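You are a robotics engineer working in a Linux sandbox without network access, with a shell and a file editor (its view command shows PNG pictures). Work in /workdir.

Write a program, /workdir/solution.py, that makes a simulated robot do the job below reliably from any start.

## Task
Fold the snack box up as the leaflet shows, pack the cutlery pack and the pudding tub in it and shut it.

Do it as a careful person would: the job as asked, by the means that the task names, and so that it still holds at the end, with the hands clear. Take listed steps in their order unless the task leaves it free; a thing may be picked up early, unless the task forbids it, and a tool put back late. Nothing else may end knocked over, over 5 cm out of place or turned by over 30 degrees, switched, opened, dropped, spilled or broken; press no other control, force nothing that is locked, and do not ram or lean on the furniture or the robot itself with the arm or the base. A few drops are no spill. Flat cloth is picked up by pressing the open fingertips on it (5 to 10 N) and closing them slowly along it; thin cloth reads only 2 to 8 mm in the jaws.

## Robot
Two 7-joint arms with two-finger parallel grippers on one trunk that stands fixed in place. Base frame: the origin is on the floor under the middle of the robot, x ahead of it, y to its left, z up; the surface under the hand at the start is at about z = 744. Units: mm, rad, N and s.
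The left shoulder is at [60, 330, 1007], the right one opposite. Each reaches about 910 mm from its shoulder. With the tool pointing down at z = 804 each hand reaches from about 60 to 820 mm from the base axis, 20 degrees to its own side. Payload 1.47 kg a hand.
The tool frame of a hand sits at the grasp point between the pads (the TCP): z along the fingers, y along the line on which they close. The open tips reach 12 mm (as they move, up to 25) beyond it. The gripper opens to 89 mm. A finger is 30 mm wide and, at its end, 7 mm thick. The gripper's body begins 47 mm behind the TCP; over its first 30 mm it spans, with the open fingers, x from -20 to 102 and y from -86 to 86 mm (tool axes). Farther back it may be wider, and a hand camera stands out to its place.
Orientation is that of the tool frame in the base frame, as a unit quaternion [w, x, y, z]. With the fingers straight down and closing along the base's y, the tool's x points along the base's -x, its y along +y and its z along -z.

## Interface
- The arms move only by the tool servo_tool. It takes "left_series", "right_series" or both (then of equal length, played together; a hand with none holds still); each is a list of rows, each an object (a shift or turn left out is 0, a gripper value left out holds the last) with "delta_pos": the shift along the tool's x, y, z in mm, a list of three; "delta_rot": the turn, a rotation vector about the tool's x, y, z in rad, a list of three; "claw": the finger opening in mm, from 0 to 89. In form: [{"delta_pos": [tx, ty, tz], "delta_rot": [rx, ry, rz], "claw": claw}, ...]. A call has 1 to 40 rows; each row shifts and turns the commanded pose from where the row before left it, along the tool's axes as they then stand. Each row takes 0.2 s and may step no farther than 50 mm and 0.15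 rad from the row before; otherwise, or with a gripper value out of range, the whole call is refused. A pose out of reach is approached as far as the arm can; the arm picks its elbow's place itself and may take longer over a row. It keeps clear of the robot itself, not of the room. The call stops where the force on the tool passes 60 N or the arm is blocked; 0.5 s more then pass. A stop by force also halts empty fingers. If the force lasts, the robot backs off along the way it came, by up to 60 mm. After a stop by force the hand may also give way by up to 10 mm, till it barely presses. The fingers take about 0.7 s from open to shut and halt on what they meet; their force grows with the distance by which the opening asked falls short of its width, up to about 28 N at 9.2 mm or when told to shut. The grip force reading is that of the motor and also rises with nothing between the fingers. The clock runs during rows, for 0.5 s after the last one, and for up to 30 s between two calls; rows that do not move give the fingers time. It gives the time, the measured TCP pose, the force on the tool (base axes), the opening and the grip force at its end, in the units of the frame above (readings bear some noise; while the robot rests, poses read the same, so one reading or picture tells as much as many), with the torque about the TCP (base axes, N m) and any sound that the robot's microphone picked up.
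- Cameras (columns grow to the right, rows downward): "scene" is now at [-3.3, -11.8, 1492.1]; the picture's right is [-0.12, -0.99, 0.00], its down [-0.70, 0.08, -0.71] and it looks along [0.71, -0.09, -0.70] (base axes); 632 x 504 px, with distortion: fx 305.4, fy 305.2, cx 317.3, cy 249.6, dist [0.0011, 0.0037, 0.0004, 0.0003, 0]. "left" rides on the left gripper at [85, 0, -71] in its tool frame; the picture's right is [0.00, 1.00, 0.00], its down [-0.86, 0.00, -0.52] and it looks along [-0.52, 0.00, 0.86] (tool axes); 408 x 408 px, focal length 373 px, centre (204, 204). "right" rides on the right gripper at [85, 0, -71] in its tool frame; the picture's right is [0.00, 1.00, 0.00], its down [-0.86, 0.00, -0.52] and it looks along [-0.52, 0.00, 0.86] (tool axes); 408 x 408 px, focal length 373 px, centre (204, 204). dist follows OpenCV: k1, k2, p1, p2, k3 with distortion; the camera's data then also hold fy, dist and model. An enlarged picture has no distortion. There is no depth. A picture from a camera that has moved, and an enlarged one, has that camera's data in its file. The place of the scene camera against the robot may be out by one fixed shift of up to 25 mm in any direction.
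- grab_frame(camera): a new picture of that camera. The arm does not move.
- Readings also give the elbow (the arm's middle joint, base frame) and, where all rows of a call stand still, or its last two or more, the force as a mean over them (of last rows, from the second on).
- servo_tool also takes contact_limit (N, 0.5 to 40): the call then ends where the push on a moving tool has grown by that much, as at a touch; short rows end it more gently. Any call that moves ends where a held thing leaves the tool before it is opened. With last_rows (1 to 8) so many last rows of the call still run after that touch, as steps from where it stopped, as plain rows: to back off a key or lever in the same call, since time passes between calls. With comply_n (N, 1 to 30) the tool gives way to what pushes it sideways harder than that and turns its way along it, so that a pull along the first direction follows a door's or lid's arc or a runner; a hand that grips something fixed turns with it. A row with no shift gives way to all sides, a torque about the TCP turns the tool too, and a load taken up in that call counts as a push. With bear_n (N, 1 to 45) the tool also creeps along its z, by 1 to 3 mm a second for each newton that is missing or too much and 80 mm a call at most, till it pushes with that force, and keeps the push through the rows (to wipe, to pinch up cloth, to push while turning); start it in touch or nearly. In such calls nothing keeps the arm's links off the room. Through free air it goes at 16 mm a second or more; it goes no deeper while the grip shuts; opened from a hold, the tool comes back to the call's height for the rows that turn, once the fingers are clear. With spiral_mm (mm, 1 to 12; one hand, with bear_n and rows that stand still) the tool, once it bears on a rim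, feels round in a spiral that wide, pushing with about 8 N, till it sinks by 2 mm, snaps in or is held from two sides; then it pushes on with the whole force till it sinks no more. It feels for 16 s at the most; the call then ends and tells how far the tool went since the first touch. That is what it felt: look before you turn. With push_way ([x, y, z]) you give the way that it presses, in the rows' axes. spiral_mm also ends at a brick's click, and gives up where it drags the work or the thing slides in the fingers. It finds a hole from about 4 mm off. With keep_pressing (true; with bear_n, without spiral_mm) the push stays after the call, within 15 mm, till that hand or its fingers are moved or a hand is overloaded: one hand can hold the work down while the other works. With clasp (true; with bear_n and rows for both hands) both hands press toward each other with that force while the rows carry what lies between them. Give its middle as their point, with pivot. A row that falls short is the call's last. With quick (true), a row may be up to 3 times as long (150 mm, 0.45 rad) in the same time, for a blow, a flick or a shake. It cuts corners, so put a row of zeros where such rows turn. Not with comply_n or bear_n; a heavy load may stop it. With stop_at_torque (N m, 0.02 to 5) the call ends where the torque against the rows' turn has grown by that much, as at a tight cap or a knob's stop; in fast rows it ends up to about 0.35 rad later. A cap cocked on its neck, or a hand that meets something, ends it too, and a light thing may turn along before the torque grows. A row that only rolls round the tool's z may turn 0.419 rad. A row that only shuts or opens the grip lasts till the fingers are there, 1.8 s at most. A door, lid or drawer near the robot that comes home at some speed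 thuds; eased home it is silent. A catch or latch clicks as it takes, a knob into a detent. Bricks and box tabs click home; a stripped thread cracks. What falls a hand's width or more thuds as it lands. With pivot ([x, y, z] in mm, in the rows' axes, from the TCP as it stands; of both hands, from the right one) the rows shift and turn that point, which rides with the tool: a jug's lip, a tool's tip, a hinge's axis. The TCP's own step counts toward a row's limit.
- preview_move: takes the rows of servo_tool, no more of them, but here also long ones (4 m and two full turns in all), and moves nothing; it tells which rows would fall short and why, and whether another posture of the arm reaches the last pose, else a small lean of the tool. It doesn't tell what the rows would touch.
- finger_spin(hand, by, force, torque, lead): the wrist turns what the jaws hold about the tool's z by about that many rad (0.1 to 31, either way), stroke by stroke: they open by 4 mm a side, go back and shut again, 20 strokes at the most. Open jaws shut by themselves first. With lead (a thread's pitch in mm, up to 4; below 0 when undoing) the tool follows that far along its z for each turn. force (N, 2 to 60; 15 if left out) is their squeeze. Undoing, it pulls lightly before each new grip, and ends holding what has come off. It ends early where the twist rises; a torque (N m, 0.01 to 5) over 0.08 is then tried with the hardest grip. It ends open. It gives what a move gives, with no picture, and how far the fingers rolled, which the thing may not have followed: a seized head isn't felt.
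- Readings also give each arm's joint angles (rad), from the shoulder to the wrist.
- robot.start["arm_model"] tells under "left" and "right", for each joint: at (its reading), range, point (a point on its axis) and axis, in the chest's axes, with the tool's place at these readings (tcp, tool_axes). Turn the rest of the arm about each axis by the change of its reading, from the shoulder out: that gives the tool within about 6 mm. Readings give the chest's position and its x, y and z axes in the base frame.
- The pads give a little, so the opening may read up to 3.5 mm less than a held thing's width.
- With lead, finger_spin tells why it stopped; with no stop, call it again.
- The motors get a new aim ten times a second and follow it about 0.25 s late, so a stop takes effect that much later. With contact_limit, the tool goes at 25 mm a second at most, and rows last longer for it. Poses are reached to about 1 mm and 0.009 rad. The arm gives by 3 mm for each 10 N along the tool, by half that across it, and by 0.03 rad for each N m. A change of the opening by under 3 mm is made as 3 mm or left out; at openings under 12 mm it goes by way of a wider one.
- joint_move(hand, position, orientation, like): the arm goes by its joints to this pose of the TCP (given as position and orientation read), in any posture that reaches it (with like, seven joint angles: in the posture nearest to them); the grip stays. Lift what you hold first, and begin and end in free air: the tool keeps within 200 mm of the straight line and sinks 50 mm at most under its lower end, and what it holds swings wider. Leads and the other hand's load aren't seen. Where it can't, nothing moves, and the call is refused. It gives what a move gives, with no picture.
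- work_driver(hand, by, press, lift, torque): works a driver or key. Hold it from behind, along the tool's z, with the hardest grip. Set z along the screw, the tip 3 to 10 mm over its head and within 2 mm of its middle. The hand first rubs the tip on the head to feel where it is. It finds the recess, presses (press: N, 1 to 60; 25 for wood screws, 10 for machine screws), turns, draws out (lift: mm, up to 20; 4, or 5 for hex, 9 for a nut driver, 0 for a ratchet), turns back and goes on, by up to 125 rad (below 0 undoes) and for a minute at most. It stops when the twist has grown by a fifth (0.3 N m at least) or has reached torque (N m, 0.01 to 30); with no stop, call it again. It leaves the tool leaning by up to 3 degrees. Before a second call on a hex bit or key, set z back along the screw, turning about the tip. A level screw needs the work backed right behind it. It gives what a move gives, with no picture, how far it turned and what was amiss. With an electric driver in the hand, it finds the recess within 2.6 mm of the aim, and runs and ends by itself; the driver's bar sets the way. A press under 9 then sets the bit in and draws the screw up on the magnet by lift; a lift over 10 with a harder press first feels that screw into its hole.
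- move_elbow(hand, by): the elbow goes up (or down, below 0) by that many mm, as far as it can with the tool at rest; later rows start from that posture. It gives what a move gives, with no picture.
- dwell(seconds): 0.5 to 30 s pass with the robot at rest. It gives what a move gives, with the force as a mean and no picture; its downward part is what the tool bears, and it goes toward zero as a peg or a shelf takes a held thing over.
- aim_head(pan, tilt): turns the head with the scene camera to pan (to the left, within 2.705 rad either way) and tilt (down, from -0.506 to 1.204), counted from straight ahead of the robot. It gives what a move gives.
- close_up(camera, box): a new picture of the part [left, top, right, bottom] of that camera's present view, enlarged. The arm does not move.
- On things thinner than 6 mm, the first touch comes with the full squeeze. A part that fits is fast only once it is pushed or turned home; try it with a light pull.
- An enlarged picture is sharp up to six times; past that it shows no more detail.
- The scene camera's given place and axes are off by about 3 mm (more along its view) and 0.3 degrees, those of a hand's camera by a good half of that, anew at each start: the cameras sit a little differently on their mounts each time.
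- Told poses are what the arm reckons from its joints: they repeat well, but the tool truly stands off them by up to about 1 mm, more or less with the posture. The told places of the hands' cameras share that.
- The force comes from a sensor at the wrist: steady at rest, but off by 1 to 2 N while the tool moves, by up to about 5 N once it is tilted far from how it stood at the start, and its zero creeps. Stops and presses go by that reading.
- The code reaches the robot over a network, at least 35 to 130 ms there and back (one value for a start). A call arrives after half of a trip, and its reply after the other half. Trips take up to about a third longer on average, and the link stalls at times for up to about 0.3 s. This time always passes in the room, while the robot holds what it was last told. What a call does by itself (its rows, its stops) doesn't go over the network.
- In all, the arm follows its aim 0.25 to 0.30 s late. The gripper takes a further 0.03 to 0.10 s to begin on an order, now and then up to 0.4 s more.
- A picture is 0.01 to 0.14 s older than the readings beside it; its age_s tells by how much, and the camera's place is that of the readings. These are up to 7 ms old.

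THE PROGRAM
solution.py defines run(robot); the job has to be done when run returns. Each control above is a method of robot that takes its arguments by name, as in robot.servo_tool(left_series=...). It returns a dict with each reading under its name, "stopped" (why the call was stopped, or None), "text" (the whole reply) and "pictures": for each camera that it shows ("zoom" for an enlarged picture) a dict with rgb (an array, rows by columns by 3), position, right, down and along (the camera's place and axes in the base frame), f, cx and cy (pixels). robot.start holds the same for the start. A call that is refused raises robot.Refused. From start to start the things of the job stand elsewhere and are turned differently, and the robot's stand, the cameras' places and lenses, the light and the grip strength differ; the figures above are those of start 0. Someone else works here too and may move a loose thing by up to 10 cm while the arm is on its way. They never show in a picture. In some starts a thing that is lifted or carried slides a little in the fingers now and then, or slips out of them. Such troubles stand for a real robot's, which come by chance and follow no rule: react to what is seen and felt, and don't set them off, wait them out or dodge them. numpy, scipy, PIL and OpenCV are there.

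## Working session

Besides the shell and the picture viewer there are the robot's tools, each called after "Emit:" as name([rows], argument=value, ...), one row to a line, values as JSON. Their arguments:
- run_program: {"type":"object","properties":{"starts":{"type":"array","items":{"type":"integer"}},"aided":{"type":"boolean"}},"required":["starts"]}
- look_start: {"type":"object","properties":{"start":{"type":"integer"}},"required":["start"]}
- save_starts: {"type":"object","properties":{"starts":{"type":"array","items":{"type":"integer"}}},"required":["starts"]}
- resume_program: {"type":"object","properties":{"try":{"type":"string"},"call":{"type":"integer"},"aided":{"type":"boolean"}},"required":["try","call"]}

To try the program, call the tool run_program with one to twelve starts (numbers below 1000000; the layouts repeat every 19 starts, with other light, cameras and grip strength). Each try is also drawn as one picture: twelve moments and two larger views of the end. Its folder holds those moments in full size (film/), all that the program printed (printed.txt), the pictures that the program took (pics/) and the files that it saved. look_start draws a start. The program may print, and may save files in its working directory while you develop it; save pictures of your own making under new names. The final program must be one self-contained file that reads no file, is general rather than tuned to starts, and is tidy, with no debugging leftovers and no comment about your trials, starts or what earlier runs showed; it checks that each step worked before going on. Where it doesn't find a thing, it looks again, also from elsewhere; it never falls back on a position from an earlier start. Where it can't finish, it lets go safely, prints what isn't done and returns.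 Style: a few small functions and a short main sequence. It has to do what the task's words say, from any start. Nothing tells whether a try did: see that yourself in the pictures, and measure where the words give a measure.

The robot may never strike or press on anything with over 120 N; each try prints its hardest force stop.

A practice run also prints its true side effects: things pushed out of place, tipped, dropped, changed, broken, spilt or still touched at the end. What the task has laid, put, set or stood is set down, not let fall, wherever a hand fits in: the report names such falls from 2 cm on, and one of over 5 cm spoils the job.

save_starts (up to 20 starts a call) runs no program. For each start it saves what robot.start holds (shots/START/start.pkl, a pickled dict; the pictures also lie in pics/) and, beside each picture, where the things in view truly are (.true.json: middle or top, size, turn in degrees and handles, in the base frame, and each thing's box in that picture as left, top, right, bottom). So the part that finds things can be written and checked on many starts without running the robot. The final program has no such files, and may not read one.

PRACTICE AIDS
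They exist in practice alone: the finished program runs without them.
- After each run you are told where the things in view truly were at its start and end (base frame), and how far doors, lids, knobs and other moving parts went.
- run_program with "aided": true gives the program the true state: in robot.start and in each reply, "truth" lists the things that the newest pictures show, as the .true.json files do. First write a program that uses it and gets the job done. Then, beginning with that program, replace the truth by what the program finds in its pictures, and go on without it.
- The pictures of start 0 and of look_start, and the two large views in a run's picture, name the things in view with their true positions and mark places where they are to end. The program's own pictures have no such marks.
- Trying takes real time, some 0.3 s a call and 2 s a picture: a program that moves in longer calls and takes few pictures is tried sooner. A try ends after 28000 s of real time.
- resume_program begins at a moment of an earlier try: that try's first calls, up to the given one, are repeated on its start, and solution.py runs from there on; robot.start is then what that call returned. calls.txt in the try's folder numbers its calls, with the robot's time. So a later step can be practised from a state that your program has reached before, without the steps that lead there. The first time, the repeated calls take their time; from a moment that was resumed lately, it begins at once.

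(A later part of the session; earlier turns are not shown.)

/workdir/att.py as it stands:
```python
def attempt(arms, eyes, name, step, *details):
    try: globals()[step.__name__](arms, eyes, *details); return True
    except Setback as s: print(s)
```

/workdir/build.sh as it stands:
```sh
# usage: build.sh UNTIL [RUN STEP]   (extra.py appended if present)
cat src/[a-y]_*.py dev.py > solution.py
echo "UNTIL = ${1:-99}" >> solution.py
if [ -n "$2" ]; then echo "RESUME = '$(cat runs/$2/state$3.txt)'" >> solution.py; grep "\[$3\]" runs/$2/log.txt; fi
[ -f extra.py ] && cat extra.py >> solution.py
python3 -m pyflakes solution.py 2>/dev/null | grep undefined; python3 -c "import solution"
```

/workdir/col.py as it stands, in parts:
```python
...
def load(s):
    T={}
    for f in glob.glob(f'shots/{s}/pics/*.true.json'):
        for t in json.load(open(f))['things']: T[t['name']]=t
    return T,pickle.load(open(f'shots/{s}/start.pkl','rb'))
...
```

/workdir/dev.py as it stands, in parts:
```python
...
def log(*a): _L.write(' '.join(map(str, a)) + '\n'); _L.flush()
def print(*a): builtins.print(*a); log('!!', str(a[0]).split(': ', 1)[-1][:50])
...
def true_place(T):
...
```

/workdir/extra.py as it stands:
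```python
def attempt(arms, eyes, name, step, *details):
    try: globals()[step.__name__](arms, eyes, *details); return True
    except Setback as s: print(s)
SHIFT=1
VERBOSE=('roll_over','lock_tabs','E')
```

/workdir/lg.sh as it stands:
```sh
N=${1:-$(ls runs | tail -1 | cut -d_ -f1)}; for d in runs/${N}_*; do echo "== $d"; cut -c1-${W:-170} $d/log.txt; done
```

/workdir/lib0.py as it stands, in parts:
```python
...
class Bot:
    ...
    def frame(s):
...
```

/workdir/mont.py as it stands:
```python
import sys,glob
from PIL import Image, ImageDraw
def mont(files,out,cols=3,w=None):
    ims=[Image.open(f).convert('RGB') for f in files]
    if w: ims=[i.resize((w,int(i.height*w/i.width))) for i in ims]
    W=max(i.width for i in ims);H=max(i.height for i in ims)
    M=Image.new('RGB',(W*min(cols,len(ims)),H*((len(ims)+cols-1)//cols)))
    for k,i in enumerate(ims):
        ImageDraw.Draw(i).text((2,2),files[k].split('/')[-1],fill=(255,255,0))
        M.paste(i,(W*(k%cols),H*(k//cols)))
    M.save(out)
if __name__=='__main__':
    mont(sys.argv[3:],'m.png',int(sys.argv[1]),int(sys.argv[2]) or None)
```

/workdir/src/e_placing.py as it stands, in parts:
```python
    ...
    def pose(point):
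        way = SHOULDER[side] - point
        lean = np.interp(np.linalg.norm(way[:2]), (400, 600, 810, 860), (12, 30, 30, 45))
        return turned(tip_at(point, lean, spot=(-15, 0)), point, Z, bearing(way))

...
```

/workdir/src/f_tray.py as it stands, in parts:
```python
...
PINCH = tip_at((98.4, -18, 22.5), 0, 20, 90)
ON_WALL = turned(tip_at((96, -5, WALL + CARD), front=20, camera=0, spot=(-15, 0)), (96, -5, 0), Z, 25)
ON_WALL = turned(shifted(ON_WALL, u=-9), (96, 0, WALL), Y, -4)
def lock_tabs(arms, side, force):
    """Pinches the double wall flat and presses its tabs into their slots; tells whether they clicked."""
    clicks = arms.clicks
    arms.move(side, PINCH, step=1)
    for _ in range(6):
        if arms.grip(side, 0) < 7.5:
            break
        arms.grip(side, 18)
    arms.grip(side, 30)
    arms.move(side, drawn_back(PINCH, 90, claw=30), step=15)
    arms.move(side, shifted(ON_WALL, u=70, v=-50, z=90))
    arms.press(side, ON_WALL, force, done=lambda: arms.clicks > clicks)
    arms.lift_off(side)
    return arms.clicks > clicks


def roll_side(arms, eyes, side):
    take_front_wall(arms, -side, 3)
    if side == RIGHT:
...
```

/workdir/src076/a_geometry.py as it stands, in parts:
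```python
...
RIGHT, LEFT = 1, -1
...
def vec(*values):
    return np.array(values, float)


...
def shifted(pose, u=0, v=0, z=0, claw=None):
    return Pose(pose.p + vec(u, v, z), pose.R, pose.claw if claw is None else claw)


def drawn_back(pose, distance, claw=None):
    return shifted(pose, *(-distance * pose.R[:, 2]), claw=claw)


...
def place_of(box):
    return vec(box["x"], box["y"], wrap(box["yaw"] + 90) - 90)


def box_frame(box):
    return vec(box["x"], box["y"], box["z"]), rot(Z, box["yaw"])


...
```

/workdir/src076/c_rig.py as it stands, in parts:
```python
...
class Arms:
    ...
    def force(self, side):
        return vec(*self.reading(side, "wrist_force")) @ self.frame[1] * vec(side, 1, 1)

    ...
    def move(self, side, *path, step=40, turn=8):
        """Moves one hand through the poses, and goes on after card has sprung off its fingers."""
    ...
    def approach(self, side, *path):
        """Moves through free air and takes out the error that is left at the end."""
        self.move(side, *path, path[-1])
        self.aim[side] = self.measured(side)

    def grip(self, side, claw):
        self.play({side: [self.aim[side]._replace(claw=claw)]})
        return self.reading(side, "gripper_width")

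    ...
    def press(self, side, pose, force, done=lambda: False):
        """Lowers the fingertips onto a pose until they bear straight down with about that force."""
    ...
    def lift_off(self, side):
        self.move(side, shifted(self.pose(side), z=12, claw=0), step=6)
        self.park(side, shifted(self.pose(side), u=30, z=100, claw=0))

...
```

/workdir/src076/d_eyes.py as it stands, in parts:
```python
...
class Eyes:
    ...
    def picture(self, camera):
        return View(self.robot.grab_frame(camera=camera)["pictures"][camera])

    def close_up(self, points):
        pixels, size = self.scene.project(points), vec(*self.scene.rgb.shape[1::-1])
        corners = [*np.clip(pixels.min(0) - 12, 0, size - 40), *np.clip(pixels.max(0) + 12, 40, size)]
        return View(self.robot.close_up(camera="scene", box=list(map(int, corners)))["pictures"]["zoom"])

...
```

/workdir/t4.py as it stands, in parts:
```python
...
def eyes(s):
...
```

Emit:
resume_program(try="076_start9", call=203, aided=true)

```text
start 9: the program ran to its end; ended at 559 s after 27 calls; force stops 0; side effects: none; picture: runs/077_start9/film.png
truly, at the start (base frame, mm): snack box middle [439.0, -170.0, 742.0], turned -31.0 degrees; cutlery pack middle [537.0, 278.0, 758.0], turned 154.0 degrees; snack box inside top [441.0, -166.0, 743.0], turned -31.0 degrees; pudding tub middle [401.0, 256.0, 767.0], turned 66.0 degrees; snack box right outer wall middle [553.0, -237.0, 742.0], turned to -0.0 degrees (shut 90.0, open 0.0); snack box right wall top middle [581.0, -254.0, 742.0], turned to -0.0 degrees (shut 90.0, open 0.0); snack box right front ear middle [501.0, -309.0, 742.0], turned to -0.0 degrees (shut 90.0, open 0.0); snack box right back ear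 middle [591.0, -158.0, 742.0], turned to 0.0 degrees (shut 90.0, open 0.0); snack box right inner wall middle [609.0, -271.0, 742.0], turned to 0.0 degrees (shut 90.0, open 0.0); snack box front wall middle [393.0, -247.0, 742.0], turned to 0.0 degrees (shut 90.0, open 0.0); white kitchen board middle [489.0, 255.0, 745.0], turned 66.0 degrees; snack box back wall middle [485.0, -93.0, 742.0], turned to -0.0 degrees (shut 90.0, open 0.0); snack box right lid wing middle [630.0, -75.0, 742.0], turned to 0.0 degrees (shut 90.0, open 0.0); snack box lid middle [530.0, -17.0, 742.0], turned to 0.0 degrees (shut 90.0, open 0.0); snack box left outer wall middle [326.0, -102.0, 742.0], turned to -0.0 degrees (shut 90.0, open 0.0); snack box left front ear middle [287.0, -182.0, 742.0], turned to -0.0 degrees (shut 90.0, open 0.0)
truly, at the end (base frame, mm): snack box middle [403.0, -168.0, 742.0], turned -102.0 degrees; cutlery pack middle [537.0, 278.0, 758.0], turned 154.0 degrees; snack box inside top [407.0, -169.0, 743.0], turned -102.0 degrees; pudding tub middle [401.0, 256.0, 767.0], turned 66.0 degrees; snack box right lid wing middle [437.0, -294.0, 863.0], turned to -0.9 degrees (shut 90.0, open 0.0); snack box left lid wing middle [486.0, -67.0, 863.0], turned to 0.8 degrees (shut 90.0, open 0.0); snack box right wall top middle [382.0, -264.0, 804.0], turned to 88.3 degrees (shut 90.0, open 0.0); snack box left wall top middle [424.0, -71.0, 804.0], turned to 88.3 degrees (shut 90.0, open 0.0); white kitchen board middle [489.0, 255.0, 745.0], turned 66.0 degrees; snack box right outer wall middle [382.0, -267.0, 773.0], turned to 89.6 degrees (shut 90.0, open 0.0); snack box right inner wall middle [383.0, -261.0, 774.0], turned to 91.0 degrees (shut 90.0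, open 0.0); snack box left outer wall middle [425.0, -69.0, 773.0], turned to 89.6 degrees (shut 90.0, open 0.0); snack box tuck flap middle [462.0, -181.0, 947.0], turned to -0.0 degrees (shut 90.0, open 0.0); snack box left inner wall middle [424.0, -74.0, 774.0], turned to 91.0 degrees (shut 90.0, open 0.0); snack box lid middle [461.0, -181.0, 862.0], turned to 0.3 degrees (shut 90.0, open 0.0); snack box back wall middle [461.0, -180.0, 773.0], turned to 89.3 degrees (shut 90.0, open 0.0)
truly, parts that move: snack box right outer wall turns from 90 (shut) to 0 (open) degrees: -0 at the start, -0 to 90.5 on the way, 89.6 at the end; snack box right wall top turns from 90 (shut) to 0 (open) degrees: -0 at the start, -0 to 103.1 on the way, 88.3 at the end; snack box right front ear turns from 90 (shut) to 0 (open) degrees: -0 at the start, -3.7 to 156.8 on the way, 89.5 at the end; snack box right back ear turns from 90 (shut) to 0 (open) degrees: 0 at the start, -17.3 to 153.3 on the way, 89.5 at the end; snack box right inner wall turns from 90 (shut) to 0 (open) degrees: 0 at the start, 0 to 106.3 on the way, 91 at the end; snack box front wall turns from 90 (shut) to 0 (open) degrees: 0 at the start, 0 to 139.4 on the way, 89.1 at the end; snack box back wall turns from 90 (shut) to 0 (open) degrees: -0 at the start, -0 to 94.1 on the way, 89.3 at the end; snack box right lid wing turns from 90 (shut) to 0 (open) degrees: 0 at the start, -3.7 to 10.5 on the way, -0.9 at the end
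```

```bash
cd /workdir && W=260 sh lg.sh
```

```text
== runs/077_start9
#203 t=0 [11] lock the left wall
   #207 +6 l@226.2,-18.5,57.8 w0.0/22N E[ 123.  284. 1294.] J[ 0.6  0.1  0.   2.5  1.4  0.3 -1. ] r F-0.5,-0.3,0.4 l F-0.3,-0.1,-0.5 front=87 back=87 Ro=90 Rt=88 Ri=91 Rfe=90 Rbe=90 Lo=43 Lfe=95
   #208 +7 l@134.7,-17.7,102.2 w0.0/23N E[ 110.  263. 1293.] J[ 1.1  0.1 -0.2  2.3 -0.4  0.5  1. ] r F-0.3,-0.5,0.4 l F0.1,-0.0,-0.8 Lo=78 Lt=4 Li=4 Lbe=95
   #209 +8 l@82.3,-17.7,72.2 w45.2/0N E[ 118.  214. 1275.] J[ 1.2  0.3 -0.3  2.2 -0.4  0.4  1. ] r F0.1,-0.4,0.4 l F0.1,-0.0,0.5 Lo=91 Lt=75 Li=12
   #210 +11 l@83.6,-17.7,61.6 w45.2/1N E[ 120.  209. 1272.] J[ 1.2  0.3 -0.3  2.2 -0.4  0.4  1.1] r F-0.6,0.1,0.1 l F-0.2,0.0,0.5 Lt=89
   #211 +11 l@83.4,-17.8,50.2 w45.2/0N E[ 123.  202. 1268.] J[ 1.2  0.3 -0.3  2.2 -0.4  0.4  1.1] r F1.3,-1.9,4.0 l F-0.1,0.0,1.1 Lt=100 Li=15
   #212 +11 l@84.4,-17.2,35.4 w41.1/0N E[ 127.  194. 1263.] J[ 1.2  0.4 -0.3  2.2 -0.4  0.3  1.1] r F0.1,-0.1,0.5 l F-0.1,-0.1,0.4 Lt=102 Li=31 Lfe=93 Lbe=93
   #213 +11 l@87.0,-17.8,22.1 w37.1/0N E[ 130.  188. 1259.] J[ 1.2  0.4 -0.3  2.2 -0.4  0.3  1.1] r F-0.9,-0.3,0.1 l F-1.2,-0.2,0.3 Li=44
   #214 +11 l@91.7,-17.3,20.5 w22.1/1N E[ 129.  189. 1260.] J[ 1.2  0.4 -0.3  2.2 -0.4  0.3  1.1] r F0.7,-0.9,2.1 l F0.0,-0.4,1.6 Li=58
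   #215 +11 l@96.5,-17.5,20.7 w15.6/8N E[ 130.  192. 1261.] J[ 1.2  0.4 -0.3  2.3 -0.4  0.3  1.1] r F-1.8,-0.4,0.3 l F-2.1,0.5,0.0 Lt=87 Li=82 Lfe=90 Lbe=90
   #216 +3 l@99.6,-17.5,21.8 w6.5/28N E[ 129.  193. 1262.] J[ 1.2  0.4 -0.3  2.3 -0.4  0.3  1.1] r F2.0,-0.4,0.6 l F1.6,-0.2,-1.5 Lt=74 Li=107
   #217 +5 l@99.5,-17.5,22.0 w6.5/28N E[ 129.  193. 1262.] J[ 1.2  0.4 -0.3  2.3 -0.4  0.3  1.1] r F2.4,-0.2,0.6 l F1.7,-0.2,-1.5
   #218 +8 l@99.2,-17.2,22.7 w30.3/0N E[ 129.  193. 1262.] J[ 1.2  0.4 -0.3  2.3 -0.4  0.3  1.1] r F-0.3,-0.6,0.0 l F-0.7,-0.1,-0.5 Lt=82 Li=97
   #219 +9 l@98.6,-48.6,107.8 w30.3/0N E[  99.  260. 1294.] J[ 1.3  0.1 -0.3  2.3 -0.4  0.5  1.1] r F-0.1,-0.4,0.1 l F-0.4,-0.0,-0.5
   #220 +10 l@170.5,-48.9,155.0 w0.0/21N E[  75.  337. 1304.] J[ 1.1 -0.2 -0.3  2.5 -0.3  0.6  2. ] r F0.1,-0.4,0.2 l F-0.5,-0.7,-0.6
   #221 +11 l@100.7,1.8,78.7 w0.0/21N E[ 121.  222. 1278.] J[ 1.2  0.3 -0.3  2.2 -0.1  0.4  1.9] r F-0.1,-0.3,0.0 l F-0.1,-0.1,-0.7
   #222 +11 l@101.0,0.9,66.8 w0.0/21N E[ 124.  217. 1275.] J[ 1.2  0.3 -0.3  2.2 -0.1  0.3  1.9] r F-0.1,-0.3,-0.1 l F-0.4,-0.1,-0.3
  heard#223 lock_tabs+11 CC [0, 3]
   #223 +11 l@99.6,1.5,65.2 w0.0/21N E[ 125.  215. 1274.] J[ 1.2  0.3 -0.3  2.2 -0.1  0.3  1.9] r F0.1,-0.3,-0.1 l F0.1,-0.9,3.4 Lt=88 Li=91
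   #224 +12 l@99.5,1.7,77.5 w0.0/20N E[ 122.  223. 1278.] J[ 1.2  0.3 -0.3  2.2 -0.1  0.3  1.9] r F-0.0,-0.4,0.1 l F-0.5,-0.2,-0.6
   #225 +12 l@290.6,-40.3,199.4 w29.9/0N E[  76.  378. 1300.] J[ 1.1 -0.3 -0.7  2.3  0.1  1.   0.2] r F-0.2,-0.6,0.1 l F-0.5,-0.3,-0.5 back=89
   #226 +12 E[  57.  333. 1305.] J[ 0.4 -0.2 -0.   2.3  0.3  1.   0. ] r F-0.3,-0.4,-0.1 l F-0.3,-0.0,-0.1
  box 403 -168 -101.9 err -0.6 -0.7 0.4 z0.1 back=90
END #230 t=559
```

```bash
cd /workdir && sed -n '215,232p' runs/076_start9/calls.txt | tr '\n' ';'; echo;echo; sed -n '215,228p' runs/077_start9/calls.txt | tr '\n' ';'; echo;echo;  sed -n '201,224p' runs/076_start11/calls.txt| tr '\n' ';'; echo;echo; sed -n '55,68p' runs/076_start11/calls.txt| tr '\n' ';'; python3 - <<'E'
import pickle
s=pickle.load(open('shots/0/start.pkl','rb')); m=s['arm_model']['left']; print(m.keys() if isinstance(m,dict) else m)
print([j['range'] for j in m['joints']])
E
```

```text
215 534.0 s servo_tool;216 536.0 s servo_tool;217 536.8 s servo_tool;218 537.8 s servo_tool;219 539.9 s servo_tool;220 542.3 s servo_tool;221 544.1 s servo_tool;222 545.5 s servo_tool;223 546.6 s servo_tool;224 547.6 s servo_tool;225 548.6 s servo_tool;226 549.6 s servo_tool;227 550.6 s servo_tool;228 552.5 s servo_tool;229 555.9 s servo_tool;230 557.6 s joint_move;231 559.8 s servo_tool;232 562.2 s servo_tool;

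215 533.5 s servo_tool;216 535.7 s servo_tool;217 536.6 s servo_tool;218 537.8 s servo_tool;219 539.8 s servo_tool;220 542.2 s servo_tool;221 544.1 s servo_tool;222 545.3 s servo_tool;223 546.3 s servo_tool;224 547.7 s servo_tool;225 551.1 s servo_tool;226 552.8 s joint_move;227 553.8 s servo_tool;228 558.4 s servo_tool;

201 516.0 s close_up;202 519.5 s servo_tool;203 522.3 s servo_tool;204 525.4 s servo_tool;205 526.8 s servo_tool;206 528.2 s servo_tool;207 529.8 s servo_tool;208 530.8 s servo_tool;209 532.8 s servo_tool;210 533.8 s servo_tool;211 536.0 s servo_tool;212 539.2 s servo_tool;213 540.8 s joint_move;214 545.0 s servo_tool;215 545.9 s joint_move;216 546.0 s close_up;217 550.2 s servo_tool;218 551.6 s servo_tool;219 552.8 s servo_tool;220 557.4 s servo_tool;221 561.1 s servo_tool;222 566.7 s dwell;223 568.5 s servo_tool;224 573.3 s servo_tool;

55 101.5 s servo_tool;56 109.2 s servo_tool;57 119.8 s dwell;58 122.6 s servo_tool;59 123.6 s servo_tool;60 125.5 s servo_tool;61 127.7 s servo_tool;62 128.8 s servo_tool;63 129.8 s servo_tool;64 134.0 s servo_tool;65 134.8 s servo_tool;66 134.9 s close_up;67 138.9 s servo_tool;68 139.9 s servo_tool;dict_keys(['at', 'range', 'point', 'axis', 'slides', 'tcp', 'tool_axes'])Traceback (most recent call last):
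  File "<stdin>", line 3, in <module>
KeyError: 'joints'
```

```bash
cd /workdir && grep -A9 '\[10\]' runs/076_start9/log.txt | cut -c1-170; grep -A5 '\[9\]' runs/076_start11/log.txt | cut -c1-170;  grep -A4 '\[3\]' runs/076_start11/log.txt | cut -c1-170; grep -c 'left the tool' runs/076*/log.txt; python3 - <<'E'
import pickle,numpy as np
s=pickle.load(open('shots/0/start.pkl','rb')); m=s['arm_model']['left']; print(np.round(m['range'],2).tolist())
E
```

```text
#203 t=511 [10] lock the left wall
!! the left hand fell short.
  box 392 -157 -102.0 err -0.8 0.5 0.3 z0.1 back=88 Lo=104/90 Lt=0/73 Li=0/105
  heard#275 lock_tabs+11 CC [0, 3]
  box 390 -157 -101.6 err -1.0 -0.7 0.4 z0.1 back=90
#282 t=644 [11] pack the cutlery pack
  in box None [-456.   57.   17.] 76
  in box [  3. -13.] [  2. -11.  11.] 1
#318 t=688 [12] make room for the tub
  in box [ 2. 34.] [ 0. 36. 11.] 0
#192 t=488 [9] lock the right wall
!! the right hand fell short.
  box 326 -424 -109.3 err -3.0 2.6 -1.4 z-0.3 back=82 Ro=122/50 Rt=0/42 Rw=0/10 Lo=44/43
  heard#244 lock_tabs+11 CC [4, 1]
  box 326 -426 -109.5 err -0.8 1.1 -0.1 z-0.3 back=88 Rw=0/13 Lo=44/42
#251 t=618 [10] lock the left wall
#50 t=90 [3] raise the front wall
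!! the left hand fell short.
  box 312 -375 -113.3 err -2.7 -1.9 0.9 z-0.3 front=0/78
  box 314 -372 -115.3 err -1.5 1.1 0.0 z-0.3 front=70
#81 t=176 [4] slide the blank within easy reach
runs/076_start1/log.txt:1
runs/076_start11/log.txt:1
runs/076_start2/log.txt:1
runs/076_start6/log.txt:1
runs/076_start7/log.txt:1
runs/076_start9/log.txt:1
[[-3.05, 3.05], [-2.02, 2.06], [-3.05, 3.05], [-0.05, 3.16], [-3.05, 3.05], [-1.66, 3.11], [-3.05, 3.05]]
```

```bash
cd /workdir && cat > dur.sh <<'E'
awk -v a=$2 -v b=$3 '{if($1>=a&&$1<=b) printf "%d:%.1f%s ",$1,$2-p,($4=="servo_tool"?"":substr($4,1,5)); p=$2} END{print ""}' runs/$1/calls.txt
E
sh dur.sh 076_start9 204 282; sh dur.sh 077_start9 204 230; sh dur.sh 076_start11 193 251; grep -h "left outer wall turns" -o runs/076_start9/*.txt; ls runs/076_start9/film
```

```text
204:4.2 205:1.4 206:1.3 207:2.2 208:2.3 209:2.8 210:1.5 211:1.5 212:1.7 213:1.6 214:1.0 215:1.6 216:2.0 217:0.8 218:1.0 219:2.1 220:2.4 221:1.8 222:1.4 223:1.1 224:1.0 225:1.0 226:1.0 227:1.0 228:1.9 229:3.4 230:1.7joint 231:2.2 232:2.4 233:1.5 234:0.8 235:1.2 236:2.0 237:2.5 238:1.9 239:1.2 240:1.0 241:1.1 242:1.0 243:1.0 244:1.0 245:1.0 246:1.1 247:1.0 248:2.2 249:2.0 250:2.2 251:4.2 252:0.9joint 253:3.4 254:0.9joint 255:0.0close 256:4.3 257:1.4 258:1.2 259:2.2 260:2.2 261:2.8 262:1.4 263:1.4 264:1.7 265:1.6 266:1.0 267:1.0 268:1.5 269:0.8 270:1.2 271:2.0 272:2.4 273:1.8 274:1.5 275:1.0 276:1.2 277:3.4 278:1.5joint 279:1.0 280:4.4 281:0.9joint 282:0.0close 
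204:4.0 205:1.6 206:1.2 207:2.2 208:2.1 209:2.9 210:1.4 211:1.4 212:1.6 213:2.2 214:1.0 215:1.0 216:2.2 217:0.9 218:1.2 219:2.0 220:2.4 221:1.9 222:1.2 223:1.0 224:1.4 225:3.4 226:1.7joint 227:1.0 228:4.6 229:0.8joint 230:0.1close 
193:1.6 194:1.2 195:4.6 196:3.6 197:5.6dwell 198:1.8 199:4.8 200:0.8joint 201:0.1close 202:3.5 203:2.8 204:3.1 205:1.4 206:1.4 207:1.6 208:1.0 209:2.0 210:1.0 211:2.2 212:3.2 213:1.6joint 214:4.2 215:0.9joint 216:0.1close 217:4.2 218:1.4 219:1.2 220:4.6 221:3.7 222:5.6dwell 223:1.8 224:4.8 225:0.9joint 226:0.0close 227:2.8 228:2.0 229:4.6 230:1.4 231:1.4 232:1.6 233:1.7 234:0.9 235:1.0 236:2.0 237:0.9 238:1.2 239:1.8 240:2.4 241:1.8 242:1.2 243:1.0 244:1.2 245:3.4 246:3.2joint 247:1.0 248:4.4 249:0.8joint 250:0.1close 251:4.2 
00_0s.png
01_24s.png
02_57s.png
03_108s.png
04_157s.png
05_220s.png
06_321s.png
07_454s.png
08_592s.png
09_731s.png
10_859s.png
11_965s.png
```

```bash
cd /workdir && cat att.py - > extra.py <<'E'
SHIFT=1
def pk(tag):
    a,e=CUR; e.close_up(box_frame(e.box)[0] + a.frame[1]@vec(-90,0,20) + 70 * vec(X, Y, -X, -Y, Z)); T=e.robot.T
    log(tag,'w%.1f'%a.pose(LEFT).claw,np.round(a.force(LEFT),1),np.round(a.force(RIGHT),1),[T.get(n,{}).get('now') for n in ('left outer wall','left wall top','left inner wall','left front ear','left back ear','back wall','front wall')],np.round(true_place(T)-place_of(e.box),1))
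def roll_side(arms,eyes,side):
    arms.aim[RIGHT]=arms.aim[RIGHT]._replace(claw=0)
    pk('start')
    arms.approach(side, shifted(PINCH, u=70, v=-40, z=110, claw=44), drawn_back(PINCH, 70, claw=44))
    arms.move(side, shifted(PINCH, z=-2, claw=44), step=8); pk('in')
    arms.move(side, PINCH, step=1); arms.grip(side,0); pk('pinch')
    for c in (30,0,30,0,8,11,14,30,0,30):
        arms.grip(side,c); pk(c)
E
sh build.sh 11 076_start9 10
```

```text
#203 t=511 [10] lock the left wall
```

Emit:
resume_program(try="076_start9", call=230, aided=true)

```text
start 9: the program ran to its end; ended at 578 s after 27 calls; force stops 0; side effects: snack box front is still touched; picture: runs/078_start9/film.png
truly, at the start (base frame, mm): snack box middle [439.0, -170.0, 742.0], turned -31.0 degrees; cutlery pack middle [537.0, 278.0, 758.0], turned 154.0 degrees; snack box inside top [441.0, -166.0, 743.0], turned -31.0 degrees; pudding tub middle [401.0, 256.0, 767.0], turned 66.0 degrees; snack box right outer wall middle [553.0, -237.0, 742.0], turned to -0.0 degrees (shut 90.0, open 0.0); snack box right wall top middle [581.0, -254.0, 742.0], turned to -0.0 degrees (shut 90.0, open 0.0); snack box right front ear middle [501.0, -309.0, 742.0], turned to -0.0 degrees (shut 90.0, open 0.0); snack box right back ear middle [591.0, -158.0, 742.0], turned to 0.0 degrees (shut 90.0, open 0.0); snack box right inner wall middle [609.0, -271.0, 742.0], turned to 0.0 degrees (shut 90.0, open 0.0); snack box front wall middle [393.0, -247.0, 742.0], turned to 0.0 degrees (shut 90.0, open 0.0); white kitchen board middle [489.0, 255.0, 745.0], turned 66.0 degrees; snack box back wall middle [485.0, -93.0, 742.0], turned to -0.0 degrees (shut 90.0, open 0.0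); snack box right lid wing middle [630.0, -75.0, 742.0], turned to 0.0 degrees (shut 90.0, open 0.0); snack box lid middle [530.0, -17.0, 742.0], turned to 0.0 degrees (shut 90.0, open 0.0); snack box left outer wall middle [326.0, -102.0, 742.0], turned to -0.0 degrees (shut 90.0, open 0.0); snack box left front ear middle [287.0, -182.0, 742.0], turned to -0.0 degrees (shut 90.0, open 0.0)
truly, at the end (base frame, mm): snack box middle [406.0, -168.0, 743.0], turned -103.0 degrees; cutlery pack middle [537.0, 278.0, 758.0], turned 154.0 degrees; snack box inside top [410.0, -169.0, 744.0], turned -103.0 degrees; pudding tub middle [401.0, 256.0, 767.0], turned 66.0 degrees; snack box left front ear middle [394.0, -65.0, 773.0], turned to 89.5 degrees (shut 90.0, open 0.0); snack box left inner wall middle [427.0, -75.0, 776.0], turned to 105.8 degrees (shut 90.0, open 0.0); snack box left outer wall middle [428.0, -70.0, 774.0], turned to 89.7 degrees (shut 90.0, open 0.0); snack box left wall top middle [427.0, -72.0, 806.0], turned to 73.2 degrees (shut 90.0, open 0.0); snack box front wall middle [347.0, -155.0, 773.0], turned to 87.4 degrees (shut 90.0, open 0.0); snack box left back ear middle [460.0, -80.0, 774.0], turned to 89.5 degrees (shut 90.0, open 0.0); snack box right inner wall middle [385.0, -262.0, 774.0], turned to 91.0 degrees (shut 90.0, open 0.0); snack box left lid wing middle [492.0, -69.0, 864.0], turned to 0.8 degrees (shut 90.0, open 0.0); snack box back wall middle [464.0, -181.0, 774.0], turned to 87.4 degrees (shut 90.0, open 0.0); snack box lid middle [467.0, -182.0, 862.0], turned to 0.5 degrees (shut 90.0, open 0.0); snack box right lid wing middle [442.0, -295.0, 864.0], turned to -0.9 degrees (shut 90.0, open 0.0); snack box tuck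 flap middle [470.0, -183.0, 948.0], turned to -0.0 degrees (shut 90.0, open 0.0)
truly, parts that move: snack box right outer wall turns from 90 (shut) to 0 (open) degrees: -0 at the start, -0 to 89.5 on the way, 89.5 at the end; snack box right wall top turns from 90 (shut) to 0 (open) degrees: -0 at the start, -0 to 88.3 on the way, 88.3 at the end; snack box right front ear turns from 90 (shut) to 0 (open) degrees: -0 at the start, -0 to -0 on the way, -0 at the end; snack box right back ear turns from 90 (shut) to 0 (open) degrees: 0 at the start, 0 to 89.5 on the way, 89.5 at the end; snack box right inner wall turns from 90 (shut) to 0 (open) degrees: 0 at the start, 0 to 91 on the way, 91 at the end; snack box front wall turns from 90 (shut) to 0 (open) degrees: 0 at the start, 0 to 87.4 on the way, 87.4 at the end; snack box back wall turns from 90 (shut) to 0 (open) degrees: -0 at the start, -0 to 87.4 on the way, 87.4 at the end; snack box right lid wing turns from 90 (shut) to 0 (open) degrees: 0 at the start, -1 to 0 on the way, -0.9 at the end
```

```bash
cd /workdir && W=260 sh lg.sh
```

```text
== runs/078_start9
#203 t=0 [11] lock the left wall
start w29.9 [-0.4 -0.2 -0.3] [-0.5 -0.4  1. ] [89.7, 73.3, 105.3, 89.5, None, 87.4, 87.2] [ 1.5  1.5 -0. ]
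in w43.9 [-0.4 -0.2 -0.6] [-0.2 -0.3  0.2] [89.7, 73.3, 105.1, 89.5, 89.5, 87.4, 87.2] [ 1.5  1.7 -0.1]
pinch w6.5 [ 2.2  0.1 -0.3] [ 2.3 -0.2  0.6] [90.0, 73.1, 107.2, 89.6, 89.6, 87.4, 87.2] [ 1.3  0.9 -0.4]
30 w30.3 [-0.2  0.  -0.5] [-0.2 -0.2  0.2] [89.7, 73.2, 105.8, 89.5, 89.5, 87.4, 87.2] [ 1.5  1.7 -0.1]
0 w6.5 [ 2.   0.1 -0.3] [ 2.6 -0.   0.2] [89.9, 72.9, 107.3, 89.6, 89.6, 87.4, 87.3] [ 1.1  0.9 -0.4]
30 w30.3 [-0.4 -0.2 -0.3] [-0.5  0.1  0.2] [89.7, 73.2, 105.8, 89.5, 89.5, 87.4, 87.3] [ 1.5  1.7 -0.1]
0 w6.5 [ 2.3 -0.1 -0.5] [ 2.1 -0.2  0.6] [90.0, 72.8, 107.5, 89.6, 89.6, 87.4, 87.3] [ 0.9  0.9 -0.4]
8 w8.8 [ 1.2  0.2 -1. ] [ 1.2 -0.7  0.2] [89.7, 73.1, 105.9, 89.5, 89.5, 87.4, 87.3] [ 1.3  1.1 -0.3]
11 w10.9 [-0.1  0.  -0.8] [ 0.1 -0.4  0.4] [89.7, 73.1, 105.9, 89.5, 89.5, 87.4, 87.3] [ 1.5  1.5 -0. ]
14 w13.9 [-0.4 -0.4 -0.5] [-0.1 -0.2  0.4] [89.7, 73.1, 105.9, 89.5, 89.5, 87.4, 87.3] [ 1.5  1.5 -0. ]
30 w29.9 [-0.2 -0.4 -0.6] [ 0.1 -0.6  0.4] [89.7, 73.1, 105.8, 89.5, 89.5, 87.4, 87.3] [ 1.5  1.5 -0. ]
0 w6.5 [ 2.7 -0.2  0.2] [ 2.8 -0.3  0. ] [90.2, 72.4, 107.8, 89.7, 89.7, 87.4, 87.4] [ 1.1  0.7 -0.3]
30 w30.3 [-0.4 -0.1 -0.6] [-0.2 -0.3  0.1] [89.7, 73.2, 105.8, 89.5, 89.5, 87.4, 87.4] [ 1.5  1.7 -0.1]
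END #230 t=578
```

```bash
cd /workdir && python3 - <<'E'
s=open('extra.py').read(); s=s[:s.index("    arms.approach(side, shifted(PINCH")]
s+='''    arms.move(side, shifted(ON_WALL, u=70, v=-50, z=90))
    for f in (4,14,28):
        arms.press(side, ON_WALL, f); pk(f); log(np.round(arms.pose(side).p-ON_WALL.p,1))
    eyes.picture('left'); eyes.picture('right')
    arms.press(side, ON_WALL, 8); pk('8')
    arms.grip(RIGHT,26); pk('R open')
    arms.lift_off(side); pk('off')
'''
open('extra.py','w').write(s)
E
sh build.sh 11 076_start9 10
```

```text
#203 t=511 [10] lock the left wall
```

Emit:
resume_program(try="076_start9", call=230, aided=true)

```text
start 9: the program ran to its end; ended at 592 s after 36 calls; force stops 0; side effects: none; picture: runs/079_start9/film.png
truly, at the start (base frame, mm): snack box middle [439.0, -170.0, 742.0], turned -31.0 degrees; cutlery pack middle [537.0, 278.0, 758.0], turned 154.0 degrees; snack box inside top [441.0, -166.0, 743.0], turned -31.0 degrees; pudding tub middle [401.0, 256.0, 767.0], turned 66.0 degrees; snack box right outer wall middle [553.0, -237.0, 742.0], turned to -0.0 degrees (shut 90.0, open 0.0); snack box right wall top middle [581.0, -254.0, 742.0], turned to -0.0 degrees (shut 90.0, open 0.0); snack box right front ear middle [501.0, -309.0, 742.0], turned to -0.0 degrees (shut 90.0, open 0.0); snack box right back ear middle [591.0, -158.0, 742.0], turned to 0.0 degrees (shut 90.0, open 0.0); snack box right inner wall middle [609.0, -271.0, 742.0], turned to 0.0 degrees (shut 90.0, open 0.0); snack box front wall middle [393.0, -247.0, 742.0], turned to 0.0 degrees (shut 90.0, open 0.0); white kitchen board middle [489.0, 255.0, 745.0], turned 66.0 degrees; snack box back wall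 middle [485.0, -93.0, 742.0], turned to -0.0 degrees (shut 90.0, open 0.0); snack box right lid wing middle [630.0, -75.0, 742.0], turned to 0.0 degrees (shut 90.0, open 0.0); snack box lid middle [530.0, -17.0, 742.0], turned to 0.0 degrees (shut 90.0, open 0.0); snack box left outer wall middle [326.0, -102.0, 742.0], turned to -0.0 degrees (shut 90.0, open 0.0); snack box left front ear middle [287.0, -182.0, 742.0], turned to -0.0 degrees (shut 90.0, open 0.0)
truly, at the end (base frame, mm): snack box middle [405.0, -167.0, 742.0], turned -103.0 degrees; cutlery pack middle [537.0, 278.0, 758.0], turned 154.0 degrees; snack box inside top [409.0, -168.0, 743.0], turned -103.0 degrees; pudding tub middle [401.0, 256.0, 767.0], turned 66.0 degrees; snack box front wall middle [347.0, -154.0, 773.0], turned to 87.1 degrees (shut 90.0, open 0.0); snack box right inner wall middle [384.0, -261.0, 774.0], turned to 91.0 degrees (shut 90.0, open 0.0); snack box right back ear middle [416.0, -271.0, 773.0], turned to 89.5 degrees (shut 90.0, open 0.0); snack box back wall middle [463.0, -181.0, 773.0], turned to 87.5 degrees (shut 90.0, open 0.0); snack box lid middle [467.0, -181.0, 862.0], turned to 0.3 degrees (shut 90.0, open 0.0); snack box right lid wing middle [442.0, -294.0, 863.0], turned to -0.9 degrees (shut 90.0, open 0.0); snack box left front ear middle [394.0, -64.0, 773.0], turned to 89.5 degrees (shut 90.0, open 0.0); snack box left inner wall middle [426.0, -74.0, 775.0], turned to 104.2 degrees (shut 90.0, open 0.0); snack box left wall top middle [427.0, -71.0, 805.0], turned to 73.6 degrees (shut 90.0, open 0.0); snack box left outer wall middle [427.0, -69.0, 773.0], turned to 89.6 degrees (shut 90.0, open 0.0); snack box tuck flap middle [470.0, -182.0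, 947.0], turned to -0.0 degrees (shut 90.0, open 0.0); snack box left lid wing middle [492.0, -68.0, 863.0], turned to 0.8 degrees (shut 90.0, open 0.0)
truly, parts that move: snack box right outer wall turns from 90 (shut) to 0 (open) degrees: -0 at the start, -0 to -0 on the way, -0 at the end; snack box right wall top turns from 90 (shut) to 0 (open) degrees: -0 at the start, -0 to -0 on the way, -0 at the end; snack box right front ear turns from 90 (shut) to 0 (open) degrees: -0 at the start, -0 to -0 on the way, -0 at the end; snack box right back ear turns from 90 (shut) to 0 (open) degrees: 0 at the start, 0 to 89.5 on the way, 89.5 at the end; snack box right inner wall turns from 90 (shut) to 0 (open) degrees: 0 at the start, 0 to 91 on the way, 91 at the end; snack box front wall turns from 90 (shut) to 0 (open) degrees: 0 at the start, 0 to 87.2 on the way, 87.1 at the end; snack box back wall turns from 90 (shut) to 0 (open) degrees: -0 at the start, -0 to 87.5 on the way, 87.5 at the end; snack box right lid wing turns from 90 (shut) to 0 (open) degrees: 0 at the start, -0.9 to 0 on the way, -0.9 at the end
```

```bash
cd /workdir && W=260 sh lg.sh; python3 mont.py 3 440 $(ls runs/079*/pics/*.png | grep -v 000_ | sed -n '1p;2p;4p;5p;6p;9p')
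```

```text
== runs/079_start9
#203 t=0 [11] lock the left wall
start w29.9 [-0.4 -0.2 -0.3] [-0.5 -0.4  1. ] [89.7, 73.3, 105.3, 89.5, None, 87.4, 87.2] [1.5 1.5 0. ]
4 w0.0 [ 0.6 -1.4  3.4] [ 1.1 -0.6  1.3] [89.7, 73.5, 104.8, 89.5, None, 87.4, 87.1] [ 1.4  0.8 -0.2]
[0.2 1.  1.9]
14 w0.0 [ 0.3  0.  12.4] [ 2.1 -0.4  1.4] [89.7, 74.3, 103.9, 89.5, None, 87.4, 87.2] [ 1.4  0.8 -0.2]
[-1.1  0.5  1.2]
28 w0.0 [ 1.2 -2.3 24.1] [ 1.7  0.9 -0.1] [89.9, 74.0, 104.0, 90.0, None, 87.5, 87.1] [ 1.4  0.8 -0.2]
[-1.   0.5  0.9]
8 w0.0 [-0.4 -1.3  6.8] [-0.4  0.6  0.1] [89.6, 74.3, 103.5, 89.5, None, 87.5, 87.1] [ 1.4  0.8 -0.2]
R open w0.0 [-0.3 -1.3  6.7] [-0.2 -0.   0.2] [89.6, 74.3, 103.5, 89.5, None, 87.5, 87.1] [ 1.4  0.8 -0.2]
off w29.9 [-0.1 -0.2 -0.7] [-0.3 -0.2  0.4] [89.6, 73.6, 104.2, 89.5, None, 87.5, 87.1] [ 0.4  2.8 -0.2]
END #239 t=592
```

View /workdir/m.png

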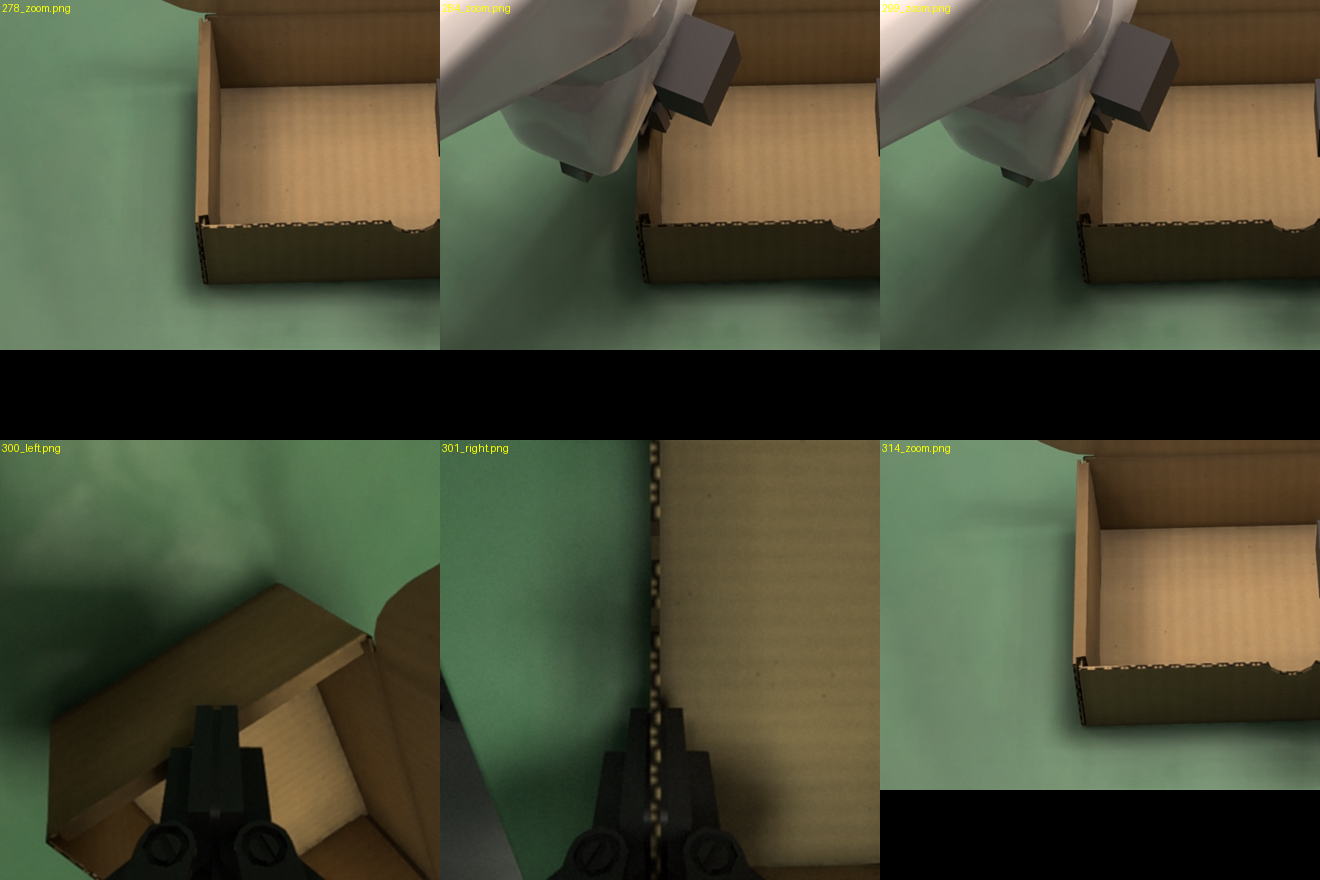

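```bash
cd /workdir && python3 - <<'E'
s=open('extra.py').read(); s=s[:s.index("    arms.move(side, shifted(ON_WALL")]
s+='''    arms.approach(side, shifted(PINCH, u=70, v=-40, z=110, claw=44), drawn_back(PINCH, 70, claw=44))
    arms.move(side, shifted(PINCH, z=0, claw=44), step=8); pk('in')
    arms.move(side, shifted(PINCH,z=2), step=1); arms.grip(side,0); pk('pinch')
    arms.move(side, shifted(PINCH,z=-4), step=3); pk('down')
    for c in (9,30,0,30):
        arms.grip(side,c); pk(c)
'''
open('extra.py','w').write(s)
E
sh build.sh 11 076_start9 10
```

```text
#203 t=511 [10] lock the left wall
```

Emit:
resume_program(try="076_start9", call=230, aided=true)

```text
start 9: the program ran to its end; ended at 571 s after 17 calls; force stops 0; side effects: snack box front is still touched; picture: runs/080_start9/film.png
truly, at the start (base frame, mm): snack box middle [439.0, -170.0, 742.0], turned -31.0 degrees; cutlery pack middle [537.0, 278.0, 758.0], turned 154.0 degrees; snack box inside top [441.0, -166.0, 743.0], turned -31.0 degrees; pudding tub middle [401.0, 256.0, 767.0], turned 66.0 degrees; snack box right outer wall middle [553.0, -237.0, 742.0], turned to -0.0 degrees (shut 90.0, open 0.0); snack box right wall top middle [581.0, -254.0, 742.0], turned to -0.0 degrees (shut 90.0, open 0.0); snack box right front ear middle [501.0, -309.0, 742.0], turned to -0.0 degrees (shut 90.0, open 0.0); snack box right back ear middle [591.0, -158.0, 742.0], turned to 0.0 degrees (shut 90.0, open 0.0); snack box right inner wall middle [609.0, -271.0, 742.0], turned to 0.0 degrees (shut 90.0, open 0.0); snack box front wall middle [393.0, -247.0, 742.0], turned to 0.0 degrees (shut 90.0, open 0.0); white kitchen board middle [489.0, 255.0, 745.0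], turned 66.0 degrees; snack box back wall middle [485.0, -93.0, 742.0], turned to -0.0 degrees (shut 90.0, open 0.0); snack box right lid wing middle [630.0, -75.0, 742.0], turned to 0.0 degrees (shut 90.0, open 0.0); snack box lid middle [530.0, -17.0, 742.0], turned to 0.0 degrees (shut 90.0, open 0.0); snack box left outer wall middle [326.0, -102.0, 742.0], turned to -0.0 degrees (shut 90.0, open 0.0); snack box left front ear middle [287.0, -182.0, 742.0], turned to -0.0 degrees (shut 90.0, open 0.0)
truly, at the end (base frame, mm): snack box middle [406.0, -168.0, 743.0], turned -103.0 degrees; cutlery pack middle [537.0, 278.0, 758.0], turned 154.0 degrees; snack box inside top [410.0, -169.0, 744.0], turned -103.0 degrees; pudding tub middle [401.0, 256.0, 767.0], turned 66.0 degrees; snack box left outer wall middle [428.0, -70.0, 774.0], turned to 89.6 degrees (shut 90.0, open 0.0); snack box left wall top middle [427.0, -72.0, 805.0], turned to 81.6 degrees (shut 90.0, open 0.0); snack box front wall middle [347.0, -155.0, 773.0], turned to 87.2 degrees (shut 90.0, open 0.0); snack box right inner wall middle [385.0, -262.0, 774.0], turned to 91.0 degrees (shut 90.0, open 0.0); snack box left lid wing middle [492.0, -69.0, 864.0], turned to 0.8 degrees (shut 90.0, open 0.0); snack box back wall middle [464.0, -182.0, 774.0], turned to 87.4 degrees (shut 90.0, open 0.0); snack box lid middle [467.0, -182.0, 862.0], turned to 0.5 degrees (shut 90.0, open 0.0); snack box right lid wing middle [442.0, -296.0, 863.0], turned to -0.9 degrees (shut 90.0, open 0.0); snack box tuck flap middle [470.0, -183.0, 947.0], turned to -0.0 degrees (shut 90.0, open 0.0); white kitchen board middle [489.0, 255.0, 745.0], turned 66.0 degrees; holder work board middle [548.0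, -138.0, 388.0], turned -83.0 degrees; leaflet middle [842.0, -14.0, 874.0], turned -86.0 degrees
truly, parts that move: snack box right outer wall turns from 90 (shut) to 0 (open) degrees: -0 at the start, -0 to -0 on the way, -0 at the end; snack box right wall top turns from 90 (shut) to 0 (open) degrees: -0 at the start, -0 to -0 on the way, -0 at the end; snack box right front ear turns from 90 (shut) to 0 (open) degrees: -0 at the start, -0 to -0 on the way, -0 at the end; snack box right back ear turns from 90 (shut) to 0 (open) degrees: 0 at the start, 0 to 0 on the way, 0 at the end; snack box right inner wall turns from 90 (shut) to 0 (open) degrees: 0 at the start, 0 to 91 on the way, 91 at the end; snack box front wall turns from 90 (shut) to 0 (open) degrees: 0 at the start, 0 to 87.2 on the way, 87.2 at the end; snack box back wall turns from 90 (shut) to 0 (open) degrees: -0 at the start, -0 to 87.4 on the way, 87.4 at the end; snack box right lid wing turns from 90 (shut) to 0 (open) degrees: 0 at the start, -0.9 to 0 on the way, -0.9 at the end
```

```bash
cd /workdir && W=260 sh lg.sh
```

```text
== runs/080_start9
#203 t=0 [11] lock the left wall
start w29.9 [-0.4 -0.2 -0.3] [-0.5 -0.4  1. ] [89.7, 73.3, 105.3, 89.5, None, 87.4, 87.2] [1.5 1.5 0. ]
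in w43.9 [-0.3 -0.2 -0.7] [-0.1 -0.5  0.4] [89.7, 73.3, 105.1, None, None, 87.4, 87.2] [ 1.4  1.8 -0.2]
pinch w6.5 [ 2.2  0.4 -0.3] [ 2.5 -0.6  0.5] [90.0, 72.8, 107.5, None, None, 87.4, 87.2] [ 0.8  1.  -0. ]
down w6.5 [ 5.7 -2.3  9.5] [ 4.4 -0.4  2. ] [90.3, 72.7, 107.5, None, None, 87.4, 87.2] [ 0.7  0.3 -0.2]
9 w8.8 [ 1.4 -0.3  0.3] [1.5 0.  0.5] [89.6, 79.7, 99.5, None, None, 87.4, 87.2] [ 1.4  0.8 -0.2]
30 w29.9 [-0.2 -0.2 -0.4] [-0.2  0.2  0.4] [89.6, 79.9, 99.3, None, None, 87.4, 87.2] [ 1.4  1.8 -0.2]
0 w6.5 [ 2.3  0.2 -0.8] [ 2.1 -0.4  0.7] [89.8, 81.4, 99.0, None, None, 87.4, 87.2] [ 0.9  0.8 -0.4]
30 w30.3 [-0.4 -0.2 -0.6] [-0.4 -0.6  0.1] [89.6, 81.6, 97.7, None, None, 87.4, 87.2] [ 1.4  1.8 -0.2]
END #220 t=571
```

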